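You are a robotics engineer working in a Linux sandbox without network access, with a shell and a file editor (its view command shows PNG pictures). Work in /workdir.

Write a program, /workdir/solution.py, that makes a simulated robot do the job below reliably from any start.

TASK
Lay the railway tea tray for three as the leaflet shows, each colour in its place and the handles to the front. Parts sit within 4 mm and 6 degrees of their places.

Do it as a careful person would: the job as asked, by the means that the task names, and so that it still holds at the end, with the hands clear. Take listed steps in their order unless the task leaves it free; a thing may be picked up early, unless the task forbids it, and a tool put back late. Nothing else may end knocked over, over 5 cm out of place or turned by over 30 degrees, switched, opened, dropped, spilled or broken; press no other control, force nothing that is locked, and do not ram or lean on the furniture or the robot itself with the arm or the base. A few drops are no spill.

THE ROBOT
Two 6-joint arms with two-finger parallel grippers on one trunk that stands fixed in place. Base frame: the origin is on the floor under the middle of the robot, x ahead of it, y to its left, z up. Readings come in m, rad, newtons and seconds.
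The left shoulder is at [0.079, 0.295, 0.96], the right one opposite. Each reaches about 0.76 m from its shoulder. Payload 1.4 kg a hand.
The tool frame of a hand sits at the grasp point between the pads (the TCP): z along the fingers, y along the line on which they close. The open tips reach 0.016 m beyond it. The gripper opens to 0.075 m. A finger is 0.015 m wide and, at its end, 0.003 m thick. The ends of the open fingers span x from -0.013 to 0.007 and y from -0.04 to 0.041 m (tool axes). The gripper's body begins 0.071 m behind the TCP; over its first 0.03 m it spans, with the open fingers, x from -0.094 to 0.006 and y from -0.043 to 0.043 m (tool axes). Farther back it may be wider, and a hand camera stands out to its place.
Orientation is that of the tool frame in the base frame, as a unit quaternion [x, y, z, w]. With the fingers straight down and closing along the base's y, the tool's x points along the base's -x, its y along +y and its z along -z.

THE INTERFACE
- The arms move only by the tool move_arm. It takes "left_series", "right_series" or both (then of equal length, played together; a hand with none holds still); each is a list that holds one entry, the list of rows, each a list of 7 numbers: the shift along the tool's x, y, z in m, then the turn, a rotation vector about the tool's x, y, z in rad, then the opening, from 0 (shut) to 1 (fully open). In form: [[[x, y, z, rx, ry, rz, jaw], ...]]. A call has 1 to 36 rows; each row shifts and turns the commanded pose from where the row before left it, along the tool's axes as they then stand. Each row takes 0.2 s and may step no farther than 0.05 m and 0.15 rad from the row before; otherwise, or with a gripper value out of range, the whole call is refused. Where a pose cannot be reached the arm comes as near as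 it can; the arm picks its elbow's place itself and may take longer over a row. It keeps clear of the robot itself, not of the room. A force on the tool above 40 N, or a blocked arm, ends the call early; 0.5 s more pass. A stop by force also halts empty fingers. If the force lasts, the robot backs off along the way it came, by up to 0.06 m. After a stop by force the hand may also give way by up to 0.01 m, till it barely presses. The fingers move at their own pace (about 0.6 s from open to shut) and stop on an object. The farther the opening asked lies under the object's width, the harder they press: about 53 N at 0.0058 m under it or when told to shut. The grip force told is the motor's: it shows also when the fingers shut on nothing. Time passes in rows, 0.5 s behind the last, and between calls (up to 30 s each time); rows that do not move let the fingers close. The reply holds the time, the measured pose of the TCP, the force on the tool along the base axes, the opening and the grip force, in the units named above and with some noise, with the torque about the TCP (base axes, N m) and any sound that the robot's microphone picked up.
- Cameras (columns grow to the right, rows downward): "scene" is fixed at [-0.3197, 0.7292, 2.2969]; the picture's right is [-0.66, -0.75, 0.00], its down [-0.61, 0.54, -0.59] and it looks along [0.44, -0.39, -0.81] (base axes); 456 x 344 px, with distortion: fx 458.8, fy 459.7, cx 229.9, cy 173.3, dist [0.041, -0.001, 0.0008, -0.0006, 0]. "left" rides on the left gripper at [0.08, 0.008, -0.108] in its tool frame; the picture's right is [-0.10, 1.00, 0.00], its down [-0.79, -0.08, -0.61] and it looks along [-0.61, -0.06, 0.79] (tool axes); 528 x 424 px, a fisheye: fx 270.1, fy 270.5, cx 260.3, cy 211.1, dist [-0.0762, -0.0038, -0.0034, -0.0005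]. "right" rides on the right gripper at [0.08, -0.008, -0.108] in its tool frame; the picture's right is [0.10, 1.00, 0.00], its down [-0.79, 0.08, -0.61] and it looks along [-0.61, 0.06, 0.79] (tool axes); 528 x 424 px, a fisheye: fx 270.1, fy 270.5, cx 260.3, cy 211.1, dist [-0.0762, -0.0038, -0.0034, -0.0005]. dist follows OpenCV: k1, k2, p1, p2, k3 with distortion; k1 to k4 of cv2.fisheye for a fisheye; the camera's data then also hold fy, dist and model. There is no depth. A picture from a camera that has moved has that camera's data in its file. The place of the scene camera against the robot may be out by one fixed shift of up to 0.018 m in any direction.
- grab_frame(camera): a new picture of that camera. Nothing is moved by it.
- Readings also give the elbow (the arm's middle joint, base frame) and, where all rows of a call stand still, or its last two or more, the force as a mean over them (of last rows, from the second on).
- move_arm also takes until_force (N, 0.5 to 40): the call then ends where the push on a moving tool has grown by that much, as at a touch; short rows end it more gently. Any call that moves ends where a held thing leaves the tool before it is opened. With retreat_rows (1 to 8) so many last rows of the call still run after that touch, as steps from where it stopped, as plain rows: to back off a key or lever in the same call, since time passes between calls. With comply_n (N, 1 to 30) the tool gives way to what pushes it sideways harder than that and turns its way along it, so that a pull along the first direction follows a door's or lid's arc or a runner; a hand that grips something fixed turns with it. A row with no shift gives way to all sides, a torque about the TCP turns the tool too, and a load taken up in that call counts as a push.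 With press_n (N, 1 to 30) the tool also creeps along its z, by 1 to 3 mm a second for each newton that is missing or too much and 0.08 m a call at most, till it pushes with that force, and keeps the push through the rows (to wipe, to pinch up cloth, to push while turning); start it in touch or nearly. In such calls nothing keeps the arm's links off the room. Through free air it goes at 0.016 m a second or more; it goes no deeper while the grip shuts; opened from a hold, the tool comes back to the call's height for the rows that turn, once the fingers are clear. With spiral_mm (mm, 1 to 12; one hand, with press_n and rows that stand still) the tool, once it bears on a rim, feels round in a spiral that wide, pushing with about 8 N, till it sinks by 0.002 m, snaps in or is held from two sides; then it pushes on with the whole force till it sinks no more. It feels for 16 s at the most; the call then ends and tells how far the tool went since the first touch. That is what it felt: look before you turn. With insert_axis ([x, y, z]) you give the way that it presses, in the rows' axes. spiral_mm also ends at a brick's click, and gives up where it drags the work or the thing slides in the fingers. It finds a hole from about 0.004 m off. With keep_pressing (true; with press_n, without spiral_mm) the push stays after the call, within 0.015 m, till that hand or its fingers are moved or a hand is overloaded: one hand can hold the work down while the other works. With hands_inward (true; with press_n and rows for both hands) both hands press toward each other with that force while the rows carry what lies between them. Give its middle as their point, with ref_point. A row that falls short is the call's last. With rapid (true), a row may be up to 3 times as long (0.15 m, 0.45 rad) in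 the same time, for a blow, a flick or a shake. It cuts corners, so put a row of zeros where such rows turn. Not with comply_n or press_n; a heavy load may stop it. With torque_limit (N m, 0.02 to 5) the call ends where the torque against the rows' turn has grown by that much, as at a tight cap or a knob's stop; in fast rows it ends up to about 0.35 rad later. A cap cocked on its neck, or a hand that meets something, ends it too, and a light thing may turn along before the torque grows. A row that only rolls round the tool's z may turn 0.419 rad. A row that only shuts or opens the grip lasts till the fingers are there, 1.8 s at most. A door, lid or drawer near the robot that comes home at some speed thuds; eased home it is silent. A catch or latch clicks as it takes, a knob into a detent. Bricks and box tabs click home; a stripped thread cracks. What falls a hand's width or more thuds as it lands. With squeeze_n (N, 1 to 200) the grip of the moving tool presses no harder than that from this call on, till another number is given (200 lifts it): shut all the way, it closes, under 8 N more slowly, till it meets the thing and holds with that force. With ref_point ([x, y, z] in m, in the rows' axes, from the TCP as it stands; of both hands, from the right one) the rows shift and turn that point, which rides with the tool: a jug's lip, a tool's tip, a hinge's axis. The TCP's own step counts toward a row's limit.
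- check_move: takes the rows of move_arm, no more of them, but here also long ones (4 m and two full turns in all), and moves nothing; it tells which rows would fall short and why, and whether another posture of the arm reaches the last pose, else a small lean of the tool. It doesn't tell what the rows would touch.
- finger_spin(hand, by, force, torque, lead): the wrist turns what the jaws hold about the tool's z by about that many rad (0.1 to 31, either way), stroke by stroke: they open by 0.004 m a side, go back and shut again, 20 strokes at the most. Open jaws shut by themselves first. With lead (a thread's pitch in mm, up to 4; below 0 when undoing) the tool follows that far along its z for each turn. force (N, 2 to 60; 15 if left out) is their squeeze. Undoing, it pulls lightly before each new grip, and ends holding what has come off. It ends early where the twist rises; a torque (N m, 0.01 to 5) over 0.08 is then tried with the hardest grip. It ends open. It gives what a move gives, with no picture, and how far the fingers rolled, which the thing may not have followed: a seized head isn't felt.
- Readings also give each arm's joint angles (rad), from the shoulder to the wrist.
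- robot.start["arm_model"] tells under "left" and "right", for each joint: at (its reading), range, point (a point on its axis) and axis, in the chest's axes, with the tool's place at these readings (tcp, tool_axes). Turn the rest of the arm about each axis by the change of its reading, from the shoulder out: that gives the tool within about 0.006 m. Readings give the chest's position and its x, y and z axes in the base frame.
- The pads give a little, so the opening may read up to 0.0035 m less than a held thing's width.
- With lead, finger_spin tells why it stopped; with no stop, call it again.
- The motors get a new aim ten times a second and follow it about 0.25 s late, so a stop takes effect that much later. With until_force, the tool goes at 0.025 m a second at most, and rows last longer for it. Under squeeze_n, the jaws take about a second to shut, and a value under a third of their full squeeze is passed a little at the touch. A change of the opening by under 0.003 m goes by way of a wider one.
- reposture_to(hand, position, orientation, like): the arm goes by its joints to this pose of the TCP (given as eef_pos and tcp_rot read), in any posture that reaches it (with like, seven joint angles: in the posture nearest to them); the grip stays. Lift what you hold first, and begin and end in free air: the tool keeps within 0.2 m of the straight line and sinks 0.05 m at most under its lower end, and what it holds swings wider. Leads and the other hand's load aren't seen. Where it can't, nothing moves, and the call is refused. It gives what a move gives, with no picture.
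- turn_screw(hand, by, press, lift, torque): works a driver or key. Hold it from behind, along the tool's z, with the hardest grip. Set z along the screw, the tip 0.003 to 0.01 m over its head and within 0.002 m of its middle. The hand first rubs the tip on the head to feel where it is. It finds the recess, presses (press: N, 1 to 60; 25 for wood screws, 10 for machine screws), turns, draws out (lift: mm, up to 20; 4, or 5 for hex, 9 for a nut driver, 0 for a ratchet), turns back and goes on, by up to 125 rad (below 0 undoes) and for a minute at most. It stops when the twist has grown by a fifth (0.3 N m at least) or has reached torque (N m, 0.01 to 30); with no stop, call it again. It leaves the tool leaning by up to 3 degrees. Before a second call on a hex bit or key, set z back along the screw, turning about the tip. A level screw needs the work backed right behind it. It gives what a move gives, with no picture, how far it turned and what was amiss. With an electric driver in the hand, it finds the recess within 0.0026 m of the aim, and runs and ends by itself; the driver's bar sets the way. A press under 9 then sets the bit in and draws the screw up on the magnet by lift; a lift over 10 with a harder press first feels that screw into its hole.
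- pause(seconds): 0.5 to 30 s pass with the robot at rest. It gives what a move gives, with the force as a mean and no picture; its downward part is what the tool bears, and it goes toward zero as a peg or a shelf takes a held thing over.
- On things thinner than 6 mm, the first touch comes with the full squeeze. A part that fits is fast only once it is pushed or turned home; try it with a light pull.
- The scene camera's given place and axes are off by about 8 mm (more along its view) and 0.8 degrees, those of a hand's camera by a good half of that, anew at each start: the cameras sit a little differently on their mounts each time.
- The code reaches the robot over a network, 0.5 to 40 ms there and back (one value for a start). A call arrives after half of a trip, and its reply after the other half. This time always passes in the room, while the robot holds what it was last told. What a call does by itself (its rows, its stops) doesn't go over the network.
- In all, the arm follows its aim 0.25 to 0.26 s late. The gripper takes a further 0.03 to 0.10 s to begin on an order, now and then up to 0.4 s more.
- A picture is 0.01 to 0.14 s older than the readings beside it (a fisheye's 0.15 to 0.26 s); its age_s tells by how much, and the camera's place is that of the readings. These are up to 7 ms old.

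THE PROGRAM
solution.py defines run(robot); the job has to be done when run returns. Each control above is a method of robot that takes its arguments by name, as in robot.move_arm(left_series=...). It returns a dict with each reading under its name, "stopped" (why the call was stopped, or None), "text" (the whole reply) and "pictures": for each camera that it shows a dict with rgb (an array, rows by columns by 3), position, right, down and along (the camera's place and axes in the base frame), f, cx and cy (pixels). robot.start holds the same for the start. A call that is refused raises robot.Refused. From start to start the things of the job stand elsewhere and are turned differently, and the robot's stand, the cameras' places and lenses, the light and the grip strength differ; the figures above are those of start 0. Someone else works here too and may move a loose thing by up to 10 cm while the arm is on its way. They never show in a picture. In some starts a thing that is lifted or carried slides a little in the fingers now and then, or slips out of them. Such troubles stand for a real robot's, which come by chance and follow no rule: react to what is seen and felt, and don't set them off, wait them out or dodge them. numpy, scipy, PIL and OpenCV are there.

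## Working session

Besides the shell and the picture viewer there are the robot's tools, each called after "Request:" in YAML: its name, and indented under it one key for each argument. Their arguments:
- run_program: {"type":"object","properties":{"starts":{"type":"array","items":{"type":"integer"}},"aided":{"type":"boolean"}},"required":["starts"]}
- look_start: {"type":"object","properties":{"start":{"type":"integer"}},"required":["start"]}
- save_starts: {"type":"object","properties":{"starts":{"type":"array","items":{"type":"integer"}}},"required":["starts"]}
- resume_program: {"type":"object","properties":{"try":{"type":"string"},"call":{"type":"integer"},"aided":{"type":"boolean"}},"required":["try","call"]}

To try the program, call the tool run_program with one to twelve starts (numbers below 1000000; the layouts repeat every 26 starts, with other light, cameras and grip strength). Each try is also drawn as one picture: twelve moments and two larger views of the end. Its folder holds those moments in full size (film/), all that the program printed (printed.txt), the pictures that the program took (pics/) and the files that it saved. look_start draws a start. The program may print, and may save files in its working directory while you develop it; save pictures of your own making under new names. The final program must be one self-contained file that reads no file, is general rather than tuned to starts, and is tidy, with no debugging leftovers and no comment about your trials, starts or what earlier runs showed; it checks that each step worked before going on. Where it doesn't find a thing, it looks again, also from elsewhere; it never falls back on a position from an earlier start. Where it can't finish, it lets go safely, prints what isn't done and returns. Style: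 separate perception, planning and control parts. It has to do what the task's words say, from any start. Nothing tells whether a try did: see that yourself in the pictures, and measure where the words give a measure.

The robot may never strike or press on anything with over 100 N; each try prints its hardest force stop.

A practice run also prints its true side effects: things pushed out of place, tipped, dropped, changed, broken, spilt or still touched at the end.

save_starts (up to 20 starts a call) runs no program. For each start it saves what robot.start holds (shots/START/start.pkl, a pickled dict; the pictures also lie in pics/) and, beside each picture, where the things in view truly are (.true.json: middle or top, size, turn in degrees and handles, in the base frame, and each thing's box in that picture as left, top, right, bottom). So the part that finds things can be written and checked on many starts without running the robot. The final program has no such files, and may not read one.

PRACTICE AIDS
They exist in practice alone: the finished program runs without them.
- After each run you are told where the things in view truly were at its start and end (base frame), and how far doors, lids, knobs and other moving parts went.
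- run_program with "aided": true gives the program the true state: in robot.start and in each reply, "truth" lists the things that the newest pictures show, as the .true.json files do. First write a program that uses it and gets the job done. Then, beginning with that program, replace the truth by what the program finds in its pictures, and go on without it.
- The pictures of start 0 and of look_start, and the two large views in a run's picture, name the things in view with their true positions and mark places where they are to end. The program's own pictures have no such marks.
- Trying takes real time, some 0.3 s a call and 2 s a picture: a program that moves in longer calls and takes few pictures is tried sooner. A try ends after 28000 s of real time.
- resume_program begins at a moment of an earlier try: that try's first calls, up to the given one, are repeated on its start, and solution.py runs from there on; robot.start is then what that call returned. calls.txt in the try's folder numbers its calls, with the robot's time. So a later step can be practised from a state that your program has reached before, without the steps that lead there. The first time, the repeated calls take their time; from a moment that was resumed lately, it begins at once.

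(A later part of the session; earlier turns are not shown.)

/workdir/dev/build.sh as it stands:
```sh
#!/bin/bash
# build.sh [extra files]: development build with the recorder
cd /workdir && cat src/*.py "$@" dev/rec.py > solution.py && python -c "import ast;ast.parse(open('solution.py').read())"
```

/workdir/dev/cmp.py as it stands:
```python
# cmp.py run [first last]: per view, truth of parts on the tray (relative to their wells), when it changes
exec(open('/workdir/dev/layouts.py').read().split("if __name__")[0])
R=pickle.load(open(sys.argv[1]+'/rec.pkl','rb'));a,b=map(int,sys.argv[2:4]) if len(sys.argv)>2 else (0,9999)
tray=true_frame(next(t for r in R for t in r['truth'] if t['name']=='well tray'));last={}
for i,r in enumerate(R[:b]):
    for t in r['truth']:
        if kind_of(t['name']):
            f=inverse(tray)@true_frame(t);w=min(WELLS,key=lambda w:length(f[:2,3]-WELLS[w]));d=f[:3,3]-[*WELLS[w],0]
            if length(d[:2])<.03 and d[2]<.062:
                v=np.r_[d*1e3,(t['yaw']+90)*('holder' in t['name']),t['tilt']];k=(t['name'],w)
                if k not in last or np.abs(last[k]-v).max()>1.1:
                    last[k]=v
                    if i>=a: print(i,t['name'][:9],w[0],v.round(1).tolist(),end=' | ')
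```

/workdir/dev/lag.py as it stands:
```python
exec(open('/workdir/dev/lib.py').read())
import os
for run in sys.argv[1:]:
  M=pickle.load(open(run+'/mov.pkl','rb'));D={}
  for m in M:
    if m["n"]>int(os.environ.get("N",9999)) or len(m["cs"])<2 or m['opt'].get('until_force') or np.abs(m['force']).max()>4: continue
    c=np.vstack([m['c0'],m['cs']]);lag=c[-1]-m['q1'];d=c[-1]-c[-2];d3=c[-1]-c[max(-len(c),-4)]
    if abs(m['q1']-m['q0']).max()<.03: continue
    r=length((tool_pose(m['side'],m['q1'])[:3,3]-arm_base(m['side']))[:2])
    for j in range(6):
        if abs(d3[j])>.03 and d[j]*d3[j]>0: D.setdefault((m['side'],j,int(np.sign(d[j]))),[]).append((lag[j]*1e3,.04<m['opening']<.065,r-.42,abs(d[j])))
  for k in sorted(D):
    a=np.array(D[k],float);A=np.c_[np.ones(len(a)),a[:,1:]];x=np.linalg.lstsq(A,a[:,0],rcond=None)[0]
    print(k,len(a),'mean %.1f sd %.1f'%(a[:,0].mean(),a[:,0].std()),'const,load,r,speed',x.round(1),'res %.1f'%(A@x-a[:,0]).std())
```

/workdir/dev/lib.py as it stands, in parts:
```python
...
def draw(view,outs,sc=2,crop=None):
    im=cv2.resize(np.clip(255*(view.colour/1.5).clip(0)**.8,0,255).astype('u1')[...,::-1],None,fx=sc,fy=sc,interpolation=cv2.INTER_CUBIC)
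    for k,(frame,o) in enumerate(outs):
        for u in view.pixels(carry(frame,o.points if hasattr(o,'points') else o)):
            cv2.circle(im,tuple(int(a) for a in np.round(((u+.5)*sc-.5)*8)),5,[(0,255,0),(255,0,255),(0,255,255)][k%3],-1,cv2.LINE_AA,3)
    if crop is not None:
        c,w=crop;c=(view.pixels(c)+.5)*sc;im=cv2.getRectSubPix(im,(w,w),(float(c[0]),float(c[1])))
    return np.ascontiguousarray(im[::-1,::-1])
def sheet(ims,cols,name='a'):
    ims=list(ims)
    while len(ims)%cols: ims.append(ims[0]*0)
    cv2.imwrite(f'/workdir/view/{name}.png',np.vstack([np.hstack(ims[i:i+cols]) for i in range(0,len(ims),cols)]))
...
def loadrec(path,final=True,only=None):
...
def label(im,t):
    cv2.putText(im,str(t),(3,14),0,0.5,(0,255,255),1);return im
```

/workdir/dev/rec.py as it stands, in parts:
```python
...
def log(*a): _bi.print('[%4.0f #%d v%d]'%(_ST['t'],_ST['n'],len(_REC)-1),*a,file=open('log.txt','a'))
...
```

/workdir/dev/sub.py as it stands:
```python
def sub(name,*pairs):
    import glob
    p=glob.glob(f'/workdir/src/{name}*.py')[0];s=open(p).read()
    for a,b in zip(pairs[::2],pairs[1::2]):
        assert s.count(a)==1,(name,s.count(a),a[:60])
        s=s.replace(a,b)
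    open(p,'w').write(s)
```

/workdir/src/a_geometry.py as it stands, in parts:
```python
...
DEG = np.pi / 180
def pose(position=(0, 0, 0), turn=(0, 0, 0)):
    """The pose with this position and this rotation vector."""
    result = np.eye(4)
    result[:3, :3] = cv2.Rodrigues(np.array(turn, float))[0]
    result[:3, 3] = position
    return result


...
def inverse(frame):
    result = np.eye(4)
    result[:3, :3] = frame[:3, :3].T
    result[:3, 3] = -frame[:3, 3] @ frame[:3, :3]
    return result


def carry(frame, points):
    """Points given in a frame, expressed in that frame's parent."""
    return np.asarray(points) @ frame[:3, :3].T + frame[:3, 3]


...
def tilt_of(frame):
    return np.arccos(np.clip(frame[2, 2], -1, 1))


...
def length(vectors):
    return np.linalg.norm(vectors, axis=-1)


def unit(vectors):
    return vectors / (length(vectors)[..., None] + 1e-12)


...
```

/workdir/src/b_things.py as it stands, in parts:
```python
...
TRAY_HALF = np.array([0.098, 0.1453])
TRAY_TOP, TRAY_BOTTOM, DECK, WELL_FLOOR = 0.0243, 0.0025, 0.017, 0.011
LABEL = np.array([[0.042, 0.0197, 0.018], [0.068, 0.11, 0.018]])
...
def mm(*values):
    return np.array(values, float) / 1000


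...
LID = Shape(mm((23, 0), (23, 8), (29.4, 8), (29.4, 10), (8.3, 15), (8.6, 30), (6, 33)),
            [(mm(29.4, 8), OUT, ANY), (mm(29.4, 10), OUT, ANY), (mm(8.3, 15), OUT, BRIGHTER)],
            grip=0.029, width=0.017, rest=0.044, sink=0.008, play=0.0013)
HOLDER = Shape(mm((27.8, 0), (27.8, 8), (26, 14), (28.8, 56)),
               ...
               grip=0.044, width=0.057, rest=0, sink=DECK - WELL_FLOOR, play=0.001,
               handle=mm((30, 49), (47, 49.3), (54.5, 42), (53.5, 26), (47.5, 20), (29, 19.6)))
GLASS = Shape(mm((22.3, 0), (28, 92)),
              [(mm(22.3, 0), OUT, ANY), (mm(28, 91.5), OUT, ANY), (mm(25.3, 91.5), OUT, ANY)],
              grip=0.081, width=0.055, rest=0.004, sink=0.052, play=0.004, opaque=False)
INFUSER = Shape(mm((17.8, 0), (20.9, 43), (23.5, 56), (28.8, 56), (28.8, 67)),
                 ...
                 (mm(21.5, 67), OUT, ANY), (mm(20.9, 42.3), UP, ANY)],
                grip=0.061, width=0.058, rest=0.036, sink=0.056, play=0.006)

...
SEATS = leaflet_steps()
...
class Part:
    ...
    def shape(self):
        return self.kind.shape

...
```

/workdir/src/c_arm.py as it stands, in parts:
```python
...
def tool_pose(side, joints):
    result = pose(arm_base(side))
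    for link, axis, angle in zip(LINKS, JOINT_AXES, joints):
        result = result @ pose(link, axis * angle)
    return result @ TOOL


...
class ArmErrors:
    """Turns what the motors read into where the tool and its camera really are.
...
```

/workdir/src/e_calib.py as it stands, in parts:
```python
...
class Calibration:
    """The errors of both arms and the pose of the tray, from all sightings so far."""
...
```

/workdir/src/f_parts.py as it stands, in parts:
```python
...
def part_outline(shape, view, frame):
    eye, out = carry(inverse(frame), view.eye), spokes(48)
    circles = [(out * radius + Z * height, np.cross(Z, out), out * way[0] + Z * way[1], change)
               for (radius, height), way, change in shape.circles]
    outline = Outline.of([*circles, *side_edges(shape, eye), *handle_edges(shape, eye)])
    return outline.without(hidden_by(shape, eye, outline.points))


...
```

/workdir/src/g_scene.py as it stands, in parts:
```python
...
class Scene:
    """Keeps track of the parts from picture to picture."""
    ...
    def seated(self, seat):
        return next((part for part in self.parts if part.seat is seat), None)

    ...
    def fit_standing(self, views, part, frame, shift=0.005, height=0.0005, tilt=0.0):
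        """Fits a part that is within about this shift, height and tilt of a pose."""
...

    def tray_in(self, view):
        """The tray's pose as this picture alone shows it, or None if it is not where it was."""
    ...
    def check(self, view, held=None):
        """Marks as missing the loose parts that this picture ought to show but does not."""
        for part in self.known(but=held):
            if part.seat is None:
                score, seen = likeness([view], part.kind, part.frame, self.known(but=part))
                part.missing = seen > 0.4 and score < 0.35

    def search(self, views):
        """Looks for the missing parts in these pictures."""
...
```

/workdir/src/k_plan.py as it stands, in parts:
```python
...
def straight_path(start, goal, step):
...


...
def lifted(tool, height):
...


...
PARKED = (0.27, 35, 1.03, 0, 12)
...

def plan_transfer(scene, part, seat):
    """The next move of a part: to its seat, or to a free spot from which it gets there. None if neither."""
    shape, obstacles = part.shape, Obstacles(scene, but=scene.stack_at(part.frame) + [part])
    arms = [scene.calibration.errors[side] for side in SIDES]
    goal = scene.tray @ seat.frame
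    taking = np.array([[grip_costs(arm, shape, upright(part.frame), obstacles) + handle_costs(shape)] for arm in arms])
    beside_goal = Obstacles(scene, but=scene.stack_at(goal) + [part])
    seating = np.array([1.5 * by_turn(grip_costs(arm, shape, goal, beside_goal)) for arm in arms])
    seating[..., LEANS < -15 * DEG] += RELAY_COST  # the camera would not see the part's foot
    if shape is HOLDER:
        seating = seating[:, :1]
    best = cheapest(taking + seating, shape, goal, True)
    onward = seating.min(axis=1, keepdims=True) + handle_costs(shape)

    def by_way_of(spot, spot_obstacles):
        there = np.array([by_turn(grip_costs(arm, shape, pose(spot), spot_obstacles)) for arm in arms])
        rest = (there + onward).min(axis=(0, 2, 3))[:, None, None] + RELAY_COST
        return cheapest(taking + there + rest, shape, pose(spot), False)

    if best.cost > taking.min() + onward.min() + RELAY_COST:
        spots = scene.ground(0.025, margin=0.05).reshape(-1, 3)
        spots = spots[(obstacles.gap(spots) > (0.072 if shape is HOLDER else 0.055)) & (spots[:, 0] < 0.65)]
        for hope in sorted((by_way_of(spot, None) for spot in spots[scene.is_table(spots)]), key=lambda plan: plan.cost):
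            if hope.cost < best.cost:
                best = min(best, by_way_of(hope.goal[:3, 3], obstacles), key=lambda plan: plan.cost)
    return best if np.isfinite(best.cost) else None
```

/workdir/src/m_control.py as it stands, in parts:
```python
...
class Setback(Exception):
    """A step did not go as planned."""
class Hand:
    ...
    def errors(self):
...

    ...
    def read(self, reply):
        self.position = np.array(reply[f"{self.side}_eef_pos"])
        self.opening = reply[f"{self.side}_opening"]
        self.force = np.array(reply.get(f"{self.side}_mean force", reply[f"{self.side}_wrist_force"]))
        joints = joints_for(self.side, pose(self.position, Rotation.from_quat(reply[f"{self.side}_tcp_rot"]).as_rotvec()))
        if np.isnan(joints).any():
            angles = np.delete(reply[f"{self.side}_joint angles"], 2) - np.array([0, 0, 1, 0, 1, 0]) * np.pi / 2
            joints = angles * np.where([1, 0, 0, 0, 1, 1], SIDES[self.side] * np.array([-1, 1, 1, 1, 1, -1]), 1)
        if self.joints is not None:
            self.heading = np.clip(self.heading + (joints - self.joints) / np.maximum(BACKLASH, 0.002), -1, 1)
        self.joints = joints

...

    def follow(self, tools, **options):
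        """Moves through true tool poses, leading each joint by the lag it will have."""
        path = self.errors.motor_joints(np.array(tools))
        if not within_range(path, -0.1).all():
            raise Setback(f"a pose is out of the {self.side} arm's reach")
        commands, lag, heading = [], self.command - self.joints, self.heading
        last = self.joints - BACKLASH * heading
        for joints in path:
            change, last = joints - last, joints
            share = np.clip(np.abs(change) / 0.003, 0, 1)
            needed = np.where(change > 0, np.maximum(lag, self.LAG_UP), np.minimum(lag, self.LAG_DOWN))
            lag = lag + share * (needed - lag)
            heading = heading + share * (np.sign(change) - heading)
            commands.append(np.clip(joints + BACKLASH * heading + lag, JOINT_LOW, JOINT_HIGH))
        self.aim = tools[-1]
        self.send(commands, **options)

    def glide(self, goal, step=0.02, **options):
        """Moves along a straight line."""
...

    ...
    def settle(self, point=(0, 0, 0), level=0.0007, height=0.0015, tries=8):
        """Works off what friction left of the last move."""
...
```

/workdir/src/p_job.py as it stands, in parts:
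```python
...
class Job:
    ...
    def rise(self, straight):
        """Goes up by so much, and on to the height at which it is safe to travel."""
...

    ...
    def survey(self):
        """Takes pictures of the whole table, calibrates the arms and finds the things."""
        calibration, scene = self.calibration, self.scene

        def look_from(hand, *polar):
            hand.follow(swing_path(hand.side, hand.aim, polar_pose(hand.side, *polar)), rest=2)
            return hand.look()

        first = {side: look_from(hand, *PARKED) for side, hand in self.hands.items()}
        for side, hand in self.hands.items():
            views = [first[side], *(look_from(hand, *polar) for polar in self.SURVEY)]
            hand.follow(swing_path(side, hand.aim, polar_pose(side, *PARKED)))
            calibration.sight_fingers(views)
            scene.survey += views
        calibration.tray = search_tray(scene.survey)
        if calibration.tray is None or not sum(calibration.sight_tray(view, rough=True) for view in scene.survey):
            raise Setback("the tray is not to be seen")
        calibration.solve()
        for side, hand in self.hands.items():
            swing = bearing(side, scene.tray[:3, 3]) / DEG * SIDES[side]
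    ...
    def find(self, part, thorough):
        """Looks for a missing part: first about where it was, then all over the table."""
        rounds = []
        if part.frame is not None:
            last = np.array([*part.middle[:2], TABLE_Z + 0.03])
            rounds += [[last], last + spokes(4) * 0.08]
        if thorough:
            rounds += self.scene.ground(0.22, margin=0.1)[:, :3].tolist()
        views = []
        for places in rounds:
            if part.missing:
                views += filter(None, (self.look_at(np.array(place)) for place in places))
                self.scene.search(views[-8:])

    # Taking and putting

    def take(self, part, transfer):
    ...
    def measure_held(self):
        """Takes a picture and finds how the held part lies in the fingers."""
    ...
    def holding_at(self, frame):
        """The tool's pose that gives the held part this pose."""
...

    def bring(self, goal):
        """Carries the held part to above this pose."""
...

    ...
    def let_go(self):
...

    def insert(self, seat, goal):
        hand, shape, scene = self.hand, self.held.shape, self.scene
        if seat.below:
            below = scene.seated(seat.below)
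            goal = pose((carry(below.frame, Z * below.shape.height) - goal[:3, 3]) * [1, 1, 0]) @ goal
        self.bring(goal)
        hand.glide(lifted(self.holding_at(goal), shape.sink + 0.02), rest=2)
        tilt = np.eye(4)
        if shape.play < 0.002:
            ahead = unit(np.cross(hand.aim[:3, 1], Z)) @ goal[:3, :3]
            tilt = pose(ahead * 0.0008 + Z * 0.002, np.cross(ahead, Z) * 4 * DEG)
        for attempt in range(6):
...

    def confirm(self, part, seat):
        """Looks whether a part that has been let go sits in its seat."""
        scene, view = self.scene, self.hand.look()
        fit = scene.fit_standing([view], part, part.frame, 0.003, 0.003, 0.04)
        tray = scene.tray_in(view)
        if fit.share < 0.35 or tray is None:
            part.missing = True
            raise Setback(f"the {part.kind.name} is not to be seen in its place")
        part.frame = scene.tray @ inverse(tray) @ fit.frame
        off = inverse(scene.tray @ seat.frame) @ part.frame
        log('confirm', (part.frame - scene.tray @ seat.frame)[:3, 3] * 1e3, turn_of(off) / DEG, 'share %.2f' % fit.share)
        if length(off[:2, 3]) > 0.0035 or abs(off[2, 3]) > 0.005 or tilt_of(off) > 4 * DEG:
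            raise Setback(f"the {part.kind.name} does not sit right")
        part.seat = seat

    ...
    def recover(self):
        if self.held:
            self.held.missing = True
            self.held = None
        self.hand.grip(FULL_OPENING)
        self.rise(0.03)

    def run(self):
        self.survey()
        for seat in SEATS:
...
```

```bash
cd /workdir && cat >> dev/lib.py <<'EOF'
def scene_at(R,i,V=None):
    """the Scene as it was just before picture i (R = raw records)"""
    cal=Calibration();cal.tray=R[i]['tray'];S=Scene(cal);st=R[i]['state']
    for r in R[:i+1]: cal.errors[r['side']]=ArmErrors(r['side'],r['errors'])
    for p,(f,m,s) in zip(S.parts,st['parts']): p.frame,p.missing,p.seat=f,m,None if s is None else SEATS[s]
    S.leaflet=st['leaflet'];S.held=None if st['held'] is None else S.parts[st['held']];S.in_hand=st['in_hand'];return S
def raw(path): return pickle.load(open(path+'/rec.pkl','rb'))
EOF
cat > dev/ov.py <<'EOF'
# ov.py run part view...: crop with the outline of the part as estimated after that view
exec(open('/workdir/dev/lib.py').read())
run=sys.argv[1];R=raw(run);ims=[];items=[tuple(map(int,a.split(':'))) for a in sys.argv[2:]];V=loadrec(run,False,[i for k,i in items])
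for k,i in items:
    p=scene_at(R,min(i+1,len(R)-1)).parts[k];v=V[i];S=scene_at(R,min(i+1,len(R)-1))
    d=length(v.eye-p.middle);ims.append(label(draw(v,[(p.frame,part_outline(p.shape,v,p.frame))],d*13,(p.middle-Z*.008,400)),i))
sheet(ims,4 if len(ims)>3 else len(ims))
EOF
python dev/ov.py runs/010_start6 3:63 3:66 3:68 3:70 2:46 2:50 2:52 4:79
```

```text
(no output)
```

View /workdir/view/a.png

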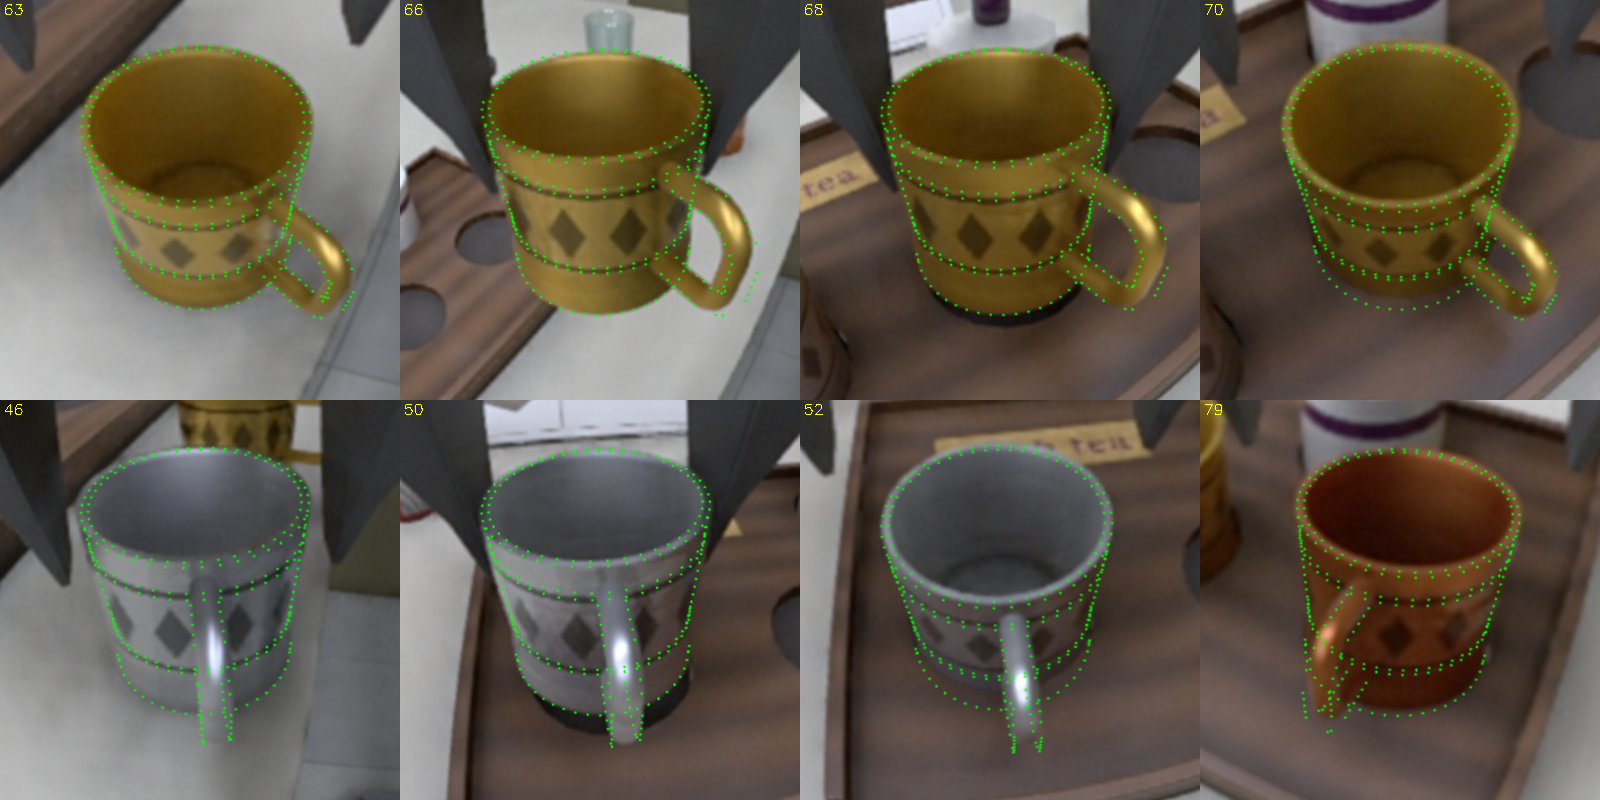

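```bash
cd /workdir && python - <<'EOF'
exec(open('/workdir/dev/sub.py').read())
sub('b_',"0.017, 0.011","0.017, 0.01","rest=0.044, sink=0.008","rest=0.0437, sink=0.0083","rest=0.004, sink=0.052","rest=0.009, sink=0.047","rest=0.036,","rest=0.0357,",
"handle=mm((30, 49), (47, 49.3), (54.5, 42), (53.5, 26), (47.5, 20), (29, 19.6))","handle=mm((30, 49), (48, 49.3), (55, 42), (51.5, 27), (45, 20), (29, 19.6))")
sub('m_','''    def follow(self, tools''','''    def anchor(self):
        """Gives the arm its command as an absolute pose, since rows count from a command that a stop alters."""
        goal = tool_pose(self.side, self.command)
        self.read(self.robot.reposture_to(hand=self.side, position=goal[:3, 3].tolist(), like=self.angles,
                                          orientation=Rotation.from_matrix(goal[:3, :3]).as_quat().tolist()))

    def follow(self, tools''','''        self.opening = reply[''','''        self.angles = list(reply[f"{self.side}_joint angles"])
        self.opening = reply[''','''np.delete(reply[f"{self.side}_joint angles"], 2)''','np.delete(self.angles, 2)')
sub('g_',"part.missing = seen > 0.4 and score < 0.35","""if seen > 0.4 and score < 0.35:
                    part.missing = self.fit_standing([view], part, part.frame, 0.002, 0.002).share < 0.5""")
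s=open('src/p_job.py').read();a=s.index("        if seat.below:\n            below");b=s.index("    def confirm")
sub('p_',s[a:b],'''        if shape is LID:
            goal = pose((scene.seated(seat.below).frame - goal)[:3, 3] * [1, 1, 0]) @ goal
        self.bring(goal)
        stages = entry_stages(shape, unit(np.cross(hand.aim[:3, 1], Z)) @ goal[:3, :3])
        for attempt in range(6):
            hand.glide(lifted(self.holding_at(goal @ stages[0]), 0.012), 0.02 if attempt == 0 else 0.005, rest=2)
            view = self.measure_held()
            tray = scene.tray_in(view)
            if tray is None:
                raise Setback("the tray is not where it was")
            target = tray @ inverse(scene.tray) @ goal
            foot = self.in_hand[:3, 3]
            tools = [self.holding_at(target @ stage) for stage in stages]
            hand.glide(tools[0], 0.004)
            log('tray', (target - goal)[:3, 3] * 1e3, 'hover', hand.miss(foot) * 1e3)
            hand.settle(foot, level=max(0.0008, shape.play / 3))
            m = hand.miss(foot)
            hand.follow([tool for ends in itertools.pairwise(tools) for tool in straight_path(*ends, shape.play * 1.2)], until_force=15)
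            miss = carry(hand.tool, foot) - target[:3, 3]
            log('settled', m * 1e3, 'down', miss * 1e3, hand.force)
            if miss[2] > 0.002:
                hand.follow([hand.aim])
                log('home', (carry(hand.tool, foot) - target[:3, 3]) * 1e3, hand.force)
            view = self.measure_held()
            high = (self.held.frame - target)[2, 3] + tilt_of(self.held.frame) * shape.profile[0, 0]
            log('seen', (self.held.frame - target)[:3, 3] * 1e3, 'high %.1f' % (high * 1e3))
            if high < 0.0045:
                break
        self.let_go()

''','''        first = {side: look_from(hand, *PARKED) for side, hand in self.hands.items()}
        for side, hand in self.hands.items():
''','''        first = {side: look_from(hand, *PARKED) for side, hand in self.hands.items()}
        for side, hand in self.hands.items():
            hand.anchor()
''','''                self.scene.search(views[-8:])
''','''                self.scene.search(views[-8:])
        if part.missing:
            part.frame = None
''','''        self.rise(0.03)

    def run''','''        self.rise(0.03)
        self.hand.anchor()

    def run''',"length(off[:2, 3]) > 0.0035","length(off[:2, 3]) > 0.0045")
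sub('k_','''def plan_transfer(''','''def entry_stages(shape, ahead):
    """The poses, in its seat's frame, through which a part is lowered.

    A close fit is entered with the far edge dipped: that edge finds the hole
    first and is brought up to its wall, so that the rest can follow.
    """
    if shape.play > 0.002:
        return [pose(Z * (shape.sink + 0.003)), pose(Z * 0.0005)]
    dip = np.cross(Z, ahead) * 4 * DEG
    return [pose(-ahead * 0.0012 + Z * (shape.sink + 0.005), dip), pose(-ahead * 0.001 + Z * shape.sink, dip),
            pose(ahead * 0.0012 + Z * (shape.sink - 0.002), dip), pose(ahead * 0.0005 + Z * 0.002, dip / 2), pose()]


def plan_transfer(''')
EOF
dev/build.sh
```

```text
(no output)
```

Request:
run_program:
  starts: [4,10,22]
  aided: true

```text
start 4: the program ran to its end; ended at 307 s after 210 calls; force stops 0; side effects: none; picture: runs/011_start4/film.png
truly, at the start (base frame, m): silver glass holder middle [0.216, -0.188, 0.768], turned 7.0 degrees; tea glass middle [0.498, 0.154, 0.786], turned 78.0 degrees; green tea infuser middle [0.288, 0.392, 0.773], turned 135.0 degrees; brass glass holder middle [0.553, 0.345, 0.768], turned 116.0 degrees; tea glass middle [0.681, 0.188, 0.786], turned 92.0 degrees; black tea infuser middle [0.242, -0.317, 0.773], turned 76.0 degrees; copper glass holder middle [0.239, -0.424, 0.768], turned -9.0 degrees; tea glass middle [0.414, -0.264, 0.786], turned 105.0 degrees; red tea infuser middle [0.472, 0.246, 0.773], turned -167.0 degrees; sugar pot middle [0.281, -0.529, 0.766], turned -99.0 degrees; sugar pot lid middle [0.266, 0.172, 0.756], turned -139.0 degrees; well tray middle [0.37, -0.05, 0.753], turned -90.0 degrees; leaflet middle [0.679, -0.102, 0.873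], turned -85.0 degrees
truly, at the end (base frame, m): silver glass holder middle [0.216, -0.188, 0.768], turned 7.0 degrees; tea glass middle [0.498, 0.154, 0.786], turned 78.0 degrees; green tea infuser middle [0.288, 0.392, 0.773], turned 135.0 degrees; brass glass holder middle [0.553, 0.345, 0.768], turned 116.0 degrees; tea glass middle [0.681, 0.188, 0.786], turned 92.0 degrees; black tea infuser middle [0.242, -0.317, 0.773], turned 76.0 degrees; copper glass holder middle [0.239, -0.424, 0.768], turned -9.0 degrees; tea glass middle [0.414, -0.264, 0.786], turned 105.0 degrees; red tea infuser middle [0.472, 0.246, 0.773], turned -167.0 degrees; sugar pot middle [0.422, -0.095, 0.776], turned -48.0 degrees; sugar pot lid middle [0.422, -0.094, 0.81], turned 178.0 degrees

start 10: the program ran to its end; ended at 624 s after 455 calls; force stops 0; side effects: none; picture: runs/011_start10/film.png
truly, at the start (base frame, m): silver glass holder middle [0.462, -0.162, 0.768], turned -63.0 degrees; tea glass middle [0.821, 0.33, 0.786], turned -129.0 degrees; green tea infuser middle [0.469, 0.48, 0.773], turned -60.0 degrees; brass glass holder middle [0.403, 0.133, 0.768], turned 101.0 degrees; tea glass middle [0.556, 0.328, 0.786], turned -80.0 degrees; black tea infuser middle [0.58, -0.186, 0.773], turned -1.0 degrees; copper glass holder middle [0.492, -0.273, 0.768], turned 95.0 degrees; tea glass middle [0.4, 0.021, 0.786], turned 86.0 degrees; red tea infuser middle [0.645, 0.421, 0.773], turned 2.0 degrees; sugar pot middle [0.613, -0.373, 0.766], turned 104.0 degrees; sugar pot lid middle [0.448, 0.28, 0.756], turned -58.0 degrees
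truly, at the end (base frame, m): silver glass holder middle [0.528, 0.146, 0.778], turned -102.0 degrees; tea glass middle [0.821, 0.33, 0.786], turned -129.0 degrees; green tea infuser middle [0.544, 0.141, 0.828], turned -100.0 degrees; brass glass holder middle [0.53, 0.053, 0.784], turned -101.0 degrees; tea glass middle [0.544, -0.042, 0.805], turned -96.0 degrees; black tea infuser middle [0.58, -0.186, 0.773], turned -1.0 degrees; copper glass holder middle [0.528, -0.044, 0.778], turned -85.0 degrees; tea glass middle [0.543, 0.142, 0.805], turned 96.0 degrees; red tea infuser middle [0.543, -0.041, 0.828], turned -28.0 degrees; sugar pot middle [0.621, 0.004, 0.776], turned 134.0 degrees; sugar pot lid middle [0.621, 0.003, 0.81], turned -88.0 degrees

start 22: the program ran to its end; ended at 604 s after 437 calls; force stops 0; side effects: none; picture: runs/011_start22/film.png
truly, at the start (base frame, m): silver glass holder middle [0.51, -0.542, 0.768], turned -157.0 degrees; tea glass middle [0.444, 0.158, 0.786], turned -2.0 degrees; green tea infuser middle [0.464, 0.081, 0.773], turned -93.0 degrees; brass glass holder middle [0.331, 0.132, 0.768], turned -34.0 degrees; tea glass middle [0.369, 0.294, 0.786], turned -120.0 degrees; black tea infuser middle [0.623, -0.394, 0.773], turned -97.0 degrees; copper glass holder middle [0.419, -0.688, 0.768], turned -4.0 degrees; tea glass middle [0.642, -0.519, 0.786], turned 78.0 degrees; red tea infuser middle [0.618, 0.257, 0.773], turned -90.0 degrees; sugar pot middle [0.49, -0.357, 0.766], turned 89.0 degrees; sugar pot lid middle [0.356, -0.071, 0.756], turned 111.0 degrees
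truly, at the end (base frame, m): silver glass holder middle [0.479, -0.058, 0.778], turned -90.0 degrees; tea glass middle [0.493, -0.15, 0.805], turned -29.0 degrees; green tea infuser middle [0.493, -0.057, 0.828], turned -83.0 degrees; brass glass holder middle [0.478, -0.15, 0.778], turned -90.0 degrees; tea glass middle [0.493, -0.058, 0.805], turned -158.0 degrees; black tea infuser middle [0.493, -0.15, 0.828], turned -47.0 degrees; copper glass holder middle [0.478, -0.241, 0.778], turned -92.0 degrees; tea glass middle [0.493, -0.241, 0.805], turned 148.0 degrees; red tea infuser middle [0.493, -0.241, 0.828], turned -141.0 degrees; sugar pot middle [0.571, -0.196, 0.776], turned 139.0 degrees; sugar pot lid middle [0.572, -0.197, 0.81], turned 56.0 degrees
```

```bash
cd /workdir
for s in 4 10 22; do echo == $s; grep -E "PRINT|REPLY|missing|END|False" runs/011_start$s/log.txt | sed 's/  */ /g' | cut -c1-210 | uniq -f3 | head -14; done; python dev/cmp.py runs/011_start10; grep -hE "settled|seen|home" runs/011_start22/log.txt | cut -d']' -f2- | sed 's/  */ /g' | paste -sd' ' | sed 's/settled/\n/g'; python dev/lag.py runs/011_start22 | grep -E ", [123], "
```

```text
== 4
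[ 3 #1 v-1] REPLY None ['head pan, tilt: [-0.117, 1.077]']
[ 7 #3 v0] REPLY None ['head pan, tilt: [-0.117, 1.077]']
[ 8 #5 v1] REPLY None ['head pan, tilt: [-0.117, 1.077]']
[ 13 #8 v2] REPLY None ['head pan, tilt: [-0.117, 1.077]']
[ 15 #10 v3] REPLY None ['head pan, tilt: [-0.117, 1.077]']
[ 18 #12 v4] REPLY None ['head pan, tilt: [-0.117, 1.077]']
[ 20 #14 v5] REPLY None ['head pan, tilt: [-0.117, 1.077]']
[ 22 #16 v6] REPLY None ['head pan, tilt: [-0.117, 1.077]']
[ 24 #18 v7] REPLY None ['head pan, tilt: [-0.117, 1.077]']
[ 27 #20 v8] REPLY None ['head pan, tilt: [-0.117, 1.077]']
[ 32 #24 v9] REPLY None ['head pan, tilt: [-0.117, 1.077]']
[ 35 #26 v10] REPLY None ['head pan, tilt: [-0.117, 1.077]']
[ 37 #28 v11] REPLY None ['head pan, tilt: [-0.117, 1.077]']
[ 40 #30 v12] REPLY None ['head pan, tilt: [-0.117, 1.077]']
== 10
[ 217 #148 v48] ===== brass holder (middle well) left lean 10 cost 6.1 False [393. 132.8] [404.2 342.8]
[ 292 #203 v64] PRINT brass holder (middle well): the brass holder does not sit right
[ 396 #293 v83] PRINT brass holder (middle well): the brass holder does not sit right
[ 400 #296 v83] ===== copper holder (right well) right lean 20 cost 5.5 False [ 482.9 -273. ] [ 404.8 -332.2]
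[ 624 #455 v135] END cpu 22
== 22
[ 136 #90 v32] PRINT lid (back well): the lid is no longer where it was
[ 140 #93 v32] missing lid
[ 258 #185 v60] ===== copper holder (right well) right lean 20 cost 5.4 False [ 413.7 -674.6] [ 370.3 -361.3]
[ 526 #387 v123] ===== red infuser (right well) left lean 30 cost 3.5 False [616. 255.2] [346.7 -61.1]
[ 604 #437 v139] END cpu 21
28 sugar pot b [-2.0, -1.0, 21.0, 0.0, 8.0] | 29 sugar pot b [0.0, 1.0, 10.0, 0.0, 3.0] | 30 sugar pot b [-1.0, 0.0, 10.0, 0.0, 0.0] | 38 sugar pot b [-1.0, -1.0, 54.0, 0.0, 1.0] | 46 silver gl l [-8.8, 5.2, 30.0, -11.0, 4.0] | 47 silver gl l [-1.8, 2.0, 11.0, -12.0, 1.0] | 62 brass gla m [-2.6, 0.7, 27.0, -5.0, 6.0] | 63 brass gla m [0.5, 0.5, 11.0, -2.0, 6.0] | 64 brass gla m [1.5, -0.5, 8.0, -2.0, 9.0] | 71 brass gla m [-2.6, -0.8, 9.0, -7.0, 14.0] | 72 brass gla m [4.4, -3.5, 8.0, -6.0, 10.0] | 73 brass gla m [2.4, -1.5, 7.0, -6.0, 14.0] | 74 brass gla m [7.4, -4.3, 6.0, -5.0, 17.0] | 75 brass gla m [0.4, -0.5, 9.0, -6.0, 17.0] | 76 brass gla m [5.4, -3.5, 7.0, -6.0, 14.0] | 77 brass gla m [-1.6, 0.2, 9.0, -7.0, 14.0] | 78 brass gla m [4.4, -4.0, 7.0, -8.0, 12.0] | 79 brass gla m [-3.7, 0.7, 13.0, -9.0, 12.0] | 80 brass gla m [4.4, -4.0, 7.0, -8.0, 13.0] | 81 brass gla m [-5.8, 1.2, 15.0, -11.0, 12.0] | 82 brass gla m [0.2, -1.8, 7.0, -11.0, 11.0] | 83 brass gla m [0.2, 0.2, 9.0, -11.0, 10.0] | 97 copper gl r [-5.6, -0.7, 18.0, 5.0, 6.0] | 98 copper gl r [-1.6, 0.3, 10.0, 5.0, 1.0] | 107 tea glass l [-1.0, -0.0, 19.0, 0.0, 0.0] | 116 tea glass r [0.0, 0.0, 19.0, -0.0, 0.0] | 125 green tea l [0.0, -1.0, 55.0, -0.0, 0.0] | 134 red tea i r [0.0, 1.0, 55.0, 0.0, 0.0] |  
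 [-1.5 0.3 -1.5] down [-0.9 -0. 0. ] [ 3.3 1.3 -0.2]  seen [-1. 0. 0.1] high 0.1  
 [-0. -0.8 -0.3] down [ 1.2 -0. 1.2] [3. 0.5 0.3]  seen [0.8 0. 1.3] high 1.4  
 [ 0.2 -0.5 0.2] down [ 0.5 0.4 -1.3] [ 4. 1.7 -1.4]  seen [ 0.1 0.2 -1.1] high -1.0  
 [0.3 0.7 0.4] down [ 0.9 -0.8 -1. ] [ 3.2 0.7 -2.2]  seen [-0.1 -1. -1. ] high -0.6  
 [-0.1 0.6 1. ] down [ 0.6 0.5 -0.7] [ 3.7 0.3 -0.9]  seen [ 0.4 0.5 -1. ] high -0.8  
 [-0.9 0.9 -0.4] down [ 0.2 0.7 -0.2] [-6.5 6.3 0.2]  seen [-0.8 1.7 0.2] high 0.7  
 [-0.2 0.1 0.3] down [-1.3 -1.5 0.3] [-1.1 -0.2 2.6]  seen [-2.7 -2.3 0. ] high 0.6  
 [-0.2 0.5 0.7] down [-1.1 0.6 -0.1] [-0.7 -0.4 2.3]  seen [-0.7 0.7 -0.3] high -0.0  
 [ 1.1 -0.8 -0.5] down [6.3 2.7 8.8] [ 0.4 -0.1 5.4]  home [6.4 2.8 8. ] [-0.4 0. 7. ]  seen [5.7 1.8 8.3] high 8.7  
 [1.8 0.4 1. ] down [-0.6 0.1 0.9] [0. 0.8 0.9]  seen [-1.9 -1.1 1.4] high 1.5  
 [-0.7 -0.3 -0.2] down [ 0.4 -0.8 1. ] [-0.4 0.7 0.4]  seen [-0.3 -1.3 1.3] high 1.4  
 [-0. 0.6 1.2] down [-0.8 -0.2 0.4] [ 0.3 -0.8 0.1]  seen [-1.8 -1.3 1.1] high 1.2
('left', 1, -1) 10 mean -13.2 sd 5.0 const,load,r,speed [-14.4  -5.6 -41.  -62.2] res 2.0
('left', 1, 1) 7 mean 11.5 sd 3.1 const,load,r,speed [ 10.   -7.4  14.8 199. ] res 2.1
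('left', 2, -1) 6 mean -10.9 sd 4.2 const,load,r,speed [-13.  -11.5  11.7 105.7] res 2.1
('left', 2, 1) 9 mean 9.6 sd 6.6 const,load,r,speed [  25.8   -4.5   -5.5 -486.4] res 4.5
('left', 3, -1) 9 mean -10.1 sd 5.1 const,load,r,speed [ -9.3  -0.1 -17.5 -15.1] res 4.7
('left', 3, 1) 9 mean 5.8 sd 4.4 const,load,r,speed [  7.8  -7.9  -6.8 -40.9] res 2.6
('right', 1, -1) 37 mean -15.9 sd 5.1 const,load,r,speed [-15.   -6.  -34.9  -5. ] res 3.0
('right', 1, 1) 33 mean 12.4 sd 4.3 const,load,r,speed [ 13.9  -3.3  28.3 -34.9] res 3.4
('right', 2, -1) 47 mean -15.2 sd 8.2 const,load,r,speed [-12.4  -4.5 -19.  -23.3] res 7.6
('right', 2, 1) 38 mean 3.0 sd 7.1 const,load,r,speed [  8.3  -8.8 -13.6 -15.6] res 5.6
('right', 3, -1) 42 mean -6.0 sd 7.8 const,load,r,speed [-5.9 -3.2 11.6 21. ] res 7.6
('right', 3, 1) 50 mean 8.8 sd 8.2 const,load,r,speed [ 9.1 -2.6 15.6  2.5] res 8.1
```

```bash
cd /workdir && ls && wc -l src/*.py dev/*.py
```

```text
dev
pics
runs
shots
solution.py
src
start0
view
    90 src/a_geometry.py
   162 src/b_things.py
    97 src/c_arm.py
   182 src/d_views.py
   125 src/e_calib.py
   138 src/f_parts.py
   110 src/g_scene.py
   253 src/k_plan.py
   119 src/m_control.py
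   285 src/p_job.py
    50 dev/ba.py
    59 dev/base0.py
    38 dev/cal1.py
    29 dev/cal2.py
    32 dev/cal3.py
    15 dev/chk.py
    23 dev/chk2.py
    14 dev/chk3.py
    13 dev/cmp.py
    22 dev/fing.py
    17 dev/kin0.py
    14 dev/lag.py
    39 dev/layouts.py
    19 dev/leaf.py
    50 dev/lib.py
    13 dev/mont.py
     7 dev/ov.py
    28 dev/prof.py
    60 dev/prof2.py
    18 dev/prof3.py
    38 dev/rec.py
    12 dev/show.py
     7 dev/sub.py
    17 dev/t1.py
    31 dev/t2.py
    14 dev/t3.py
     3 dev/t4.py
    38 dev/t5.py
     8 dev/t6.py
     6 dev/t7.py
    18 dev/t8.py
    42 dev/traym.py
    12 dev/truth.py
    48 dev/v0.py
    41 dev/x1.py
  2456 total
```

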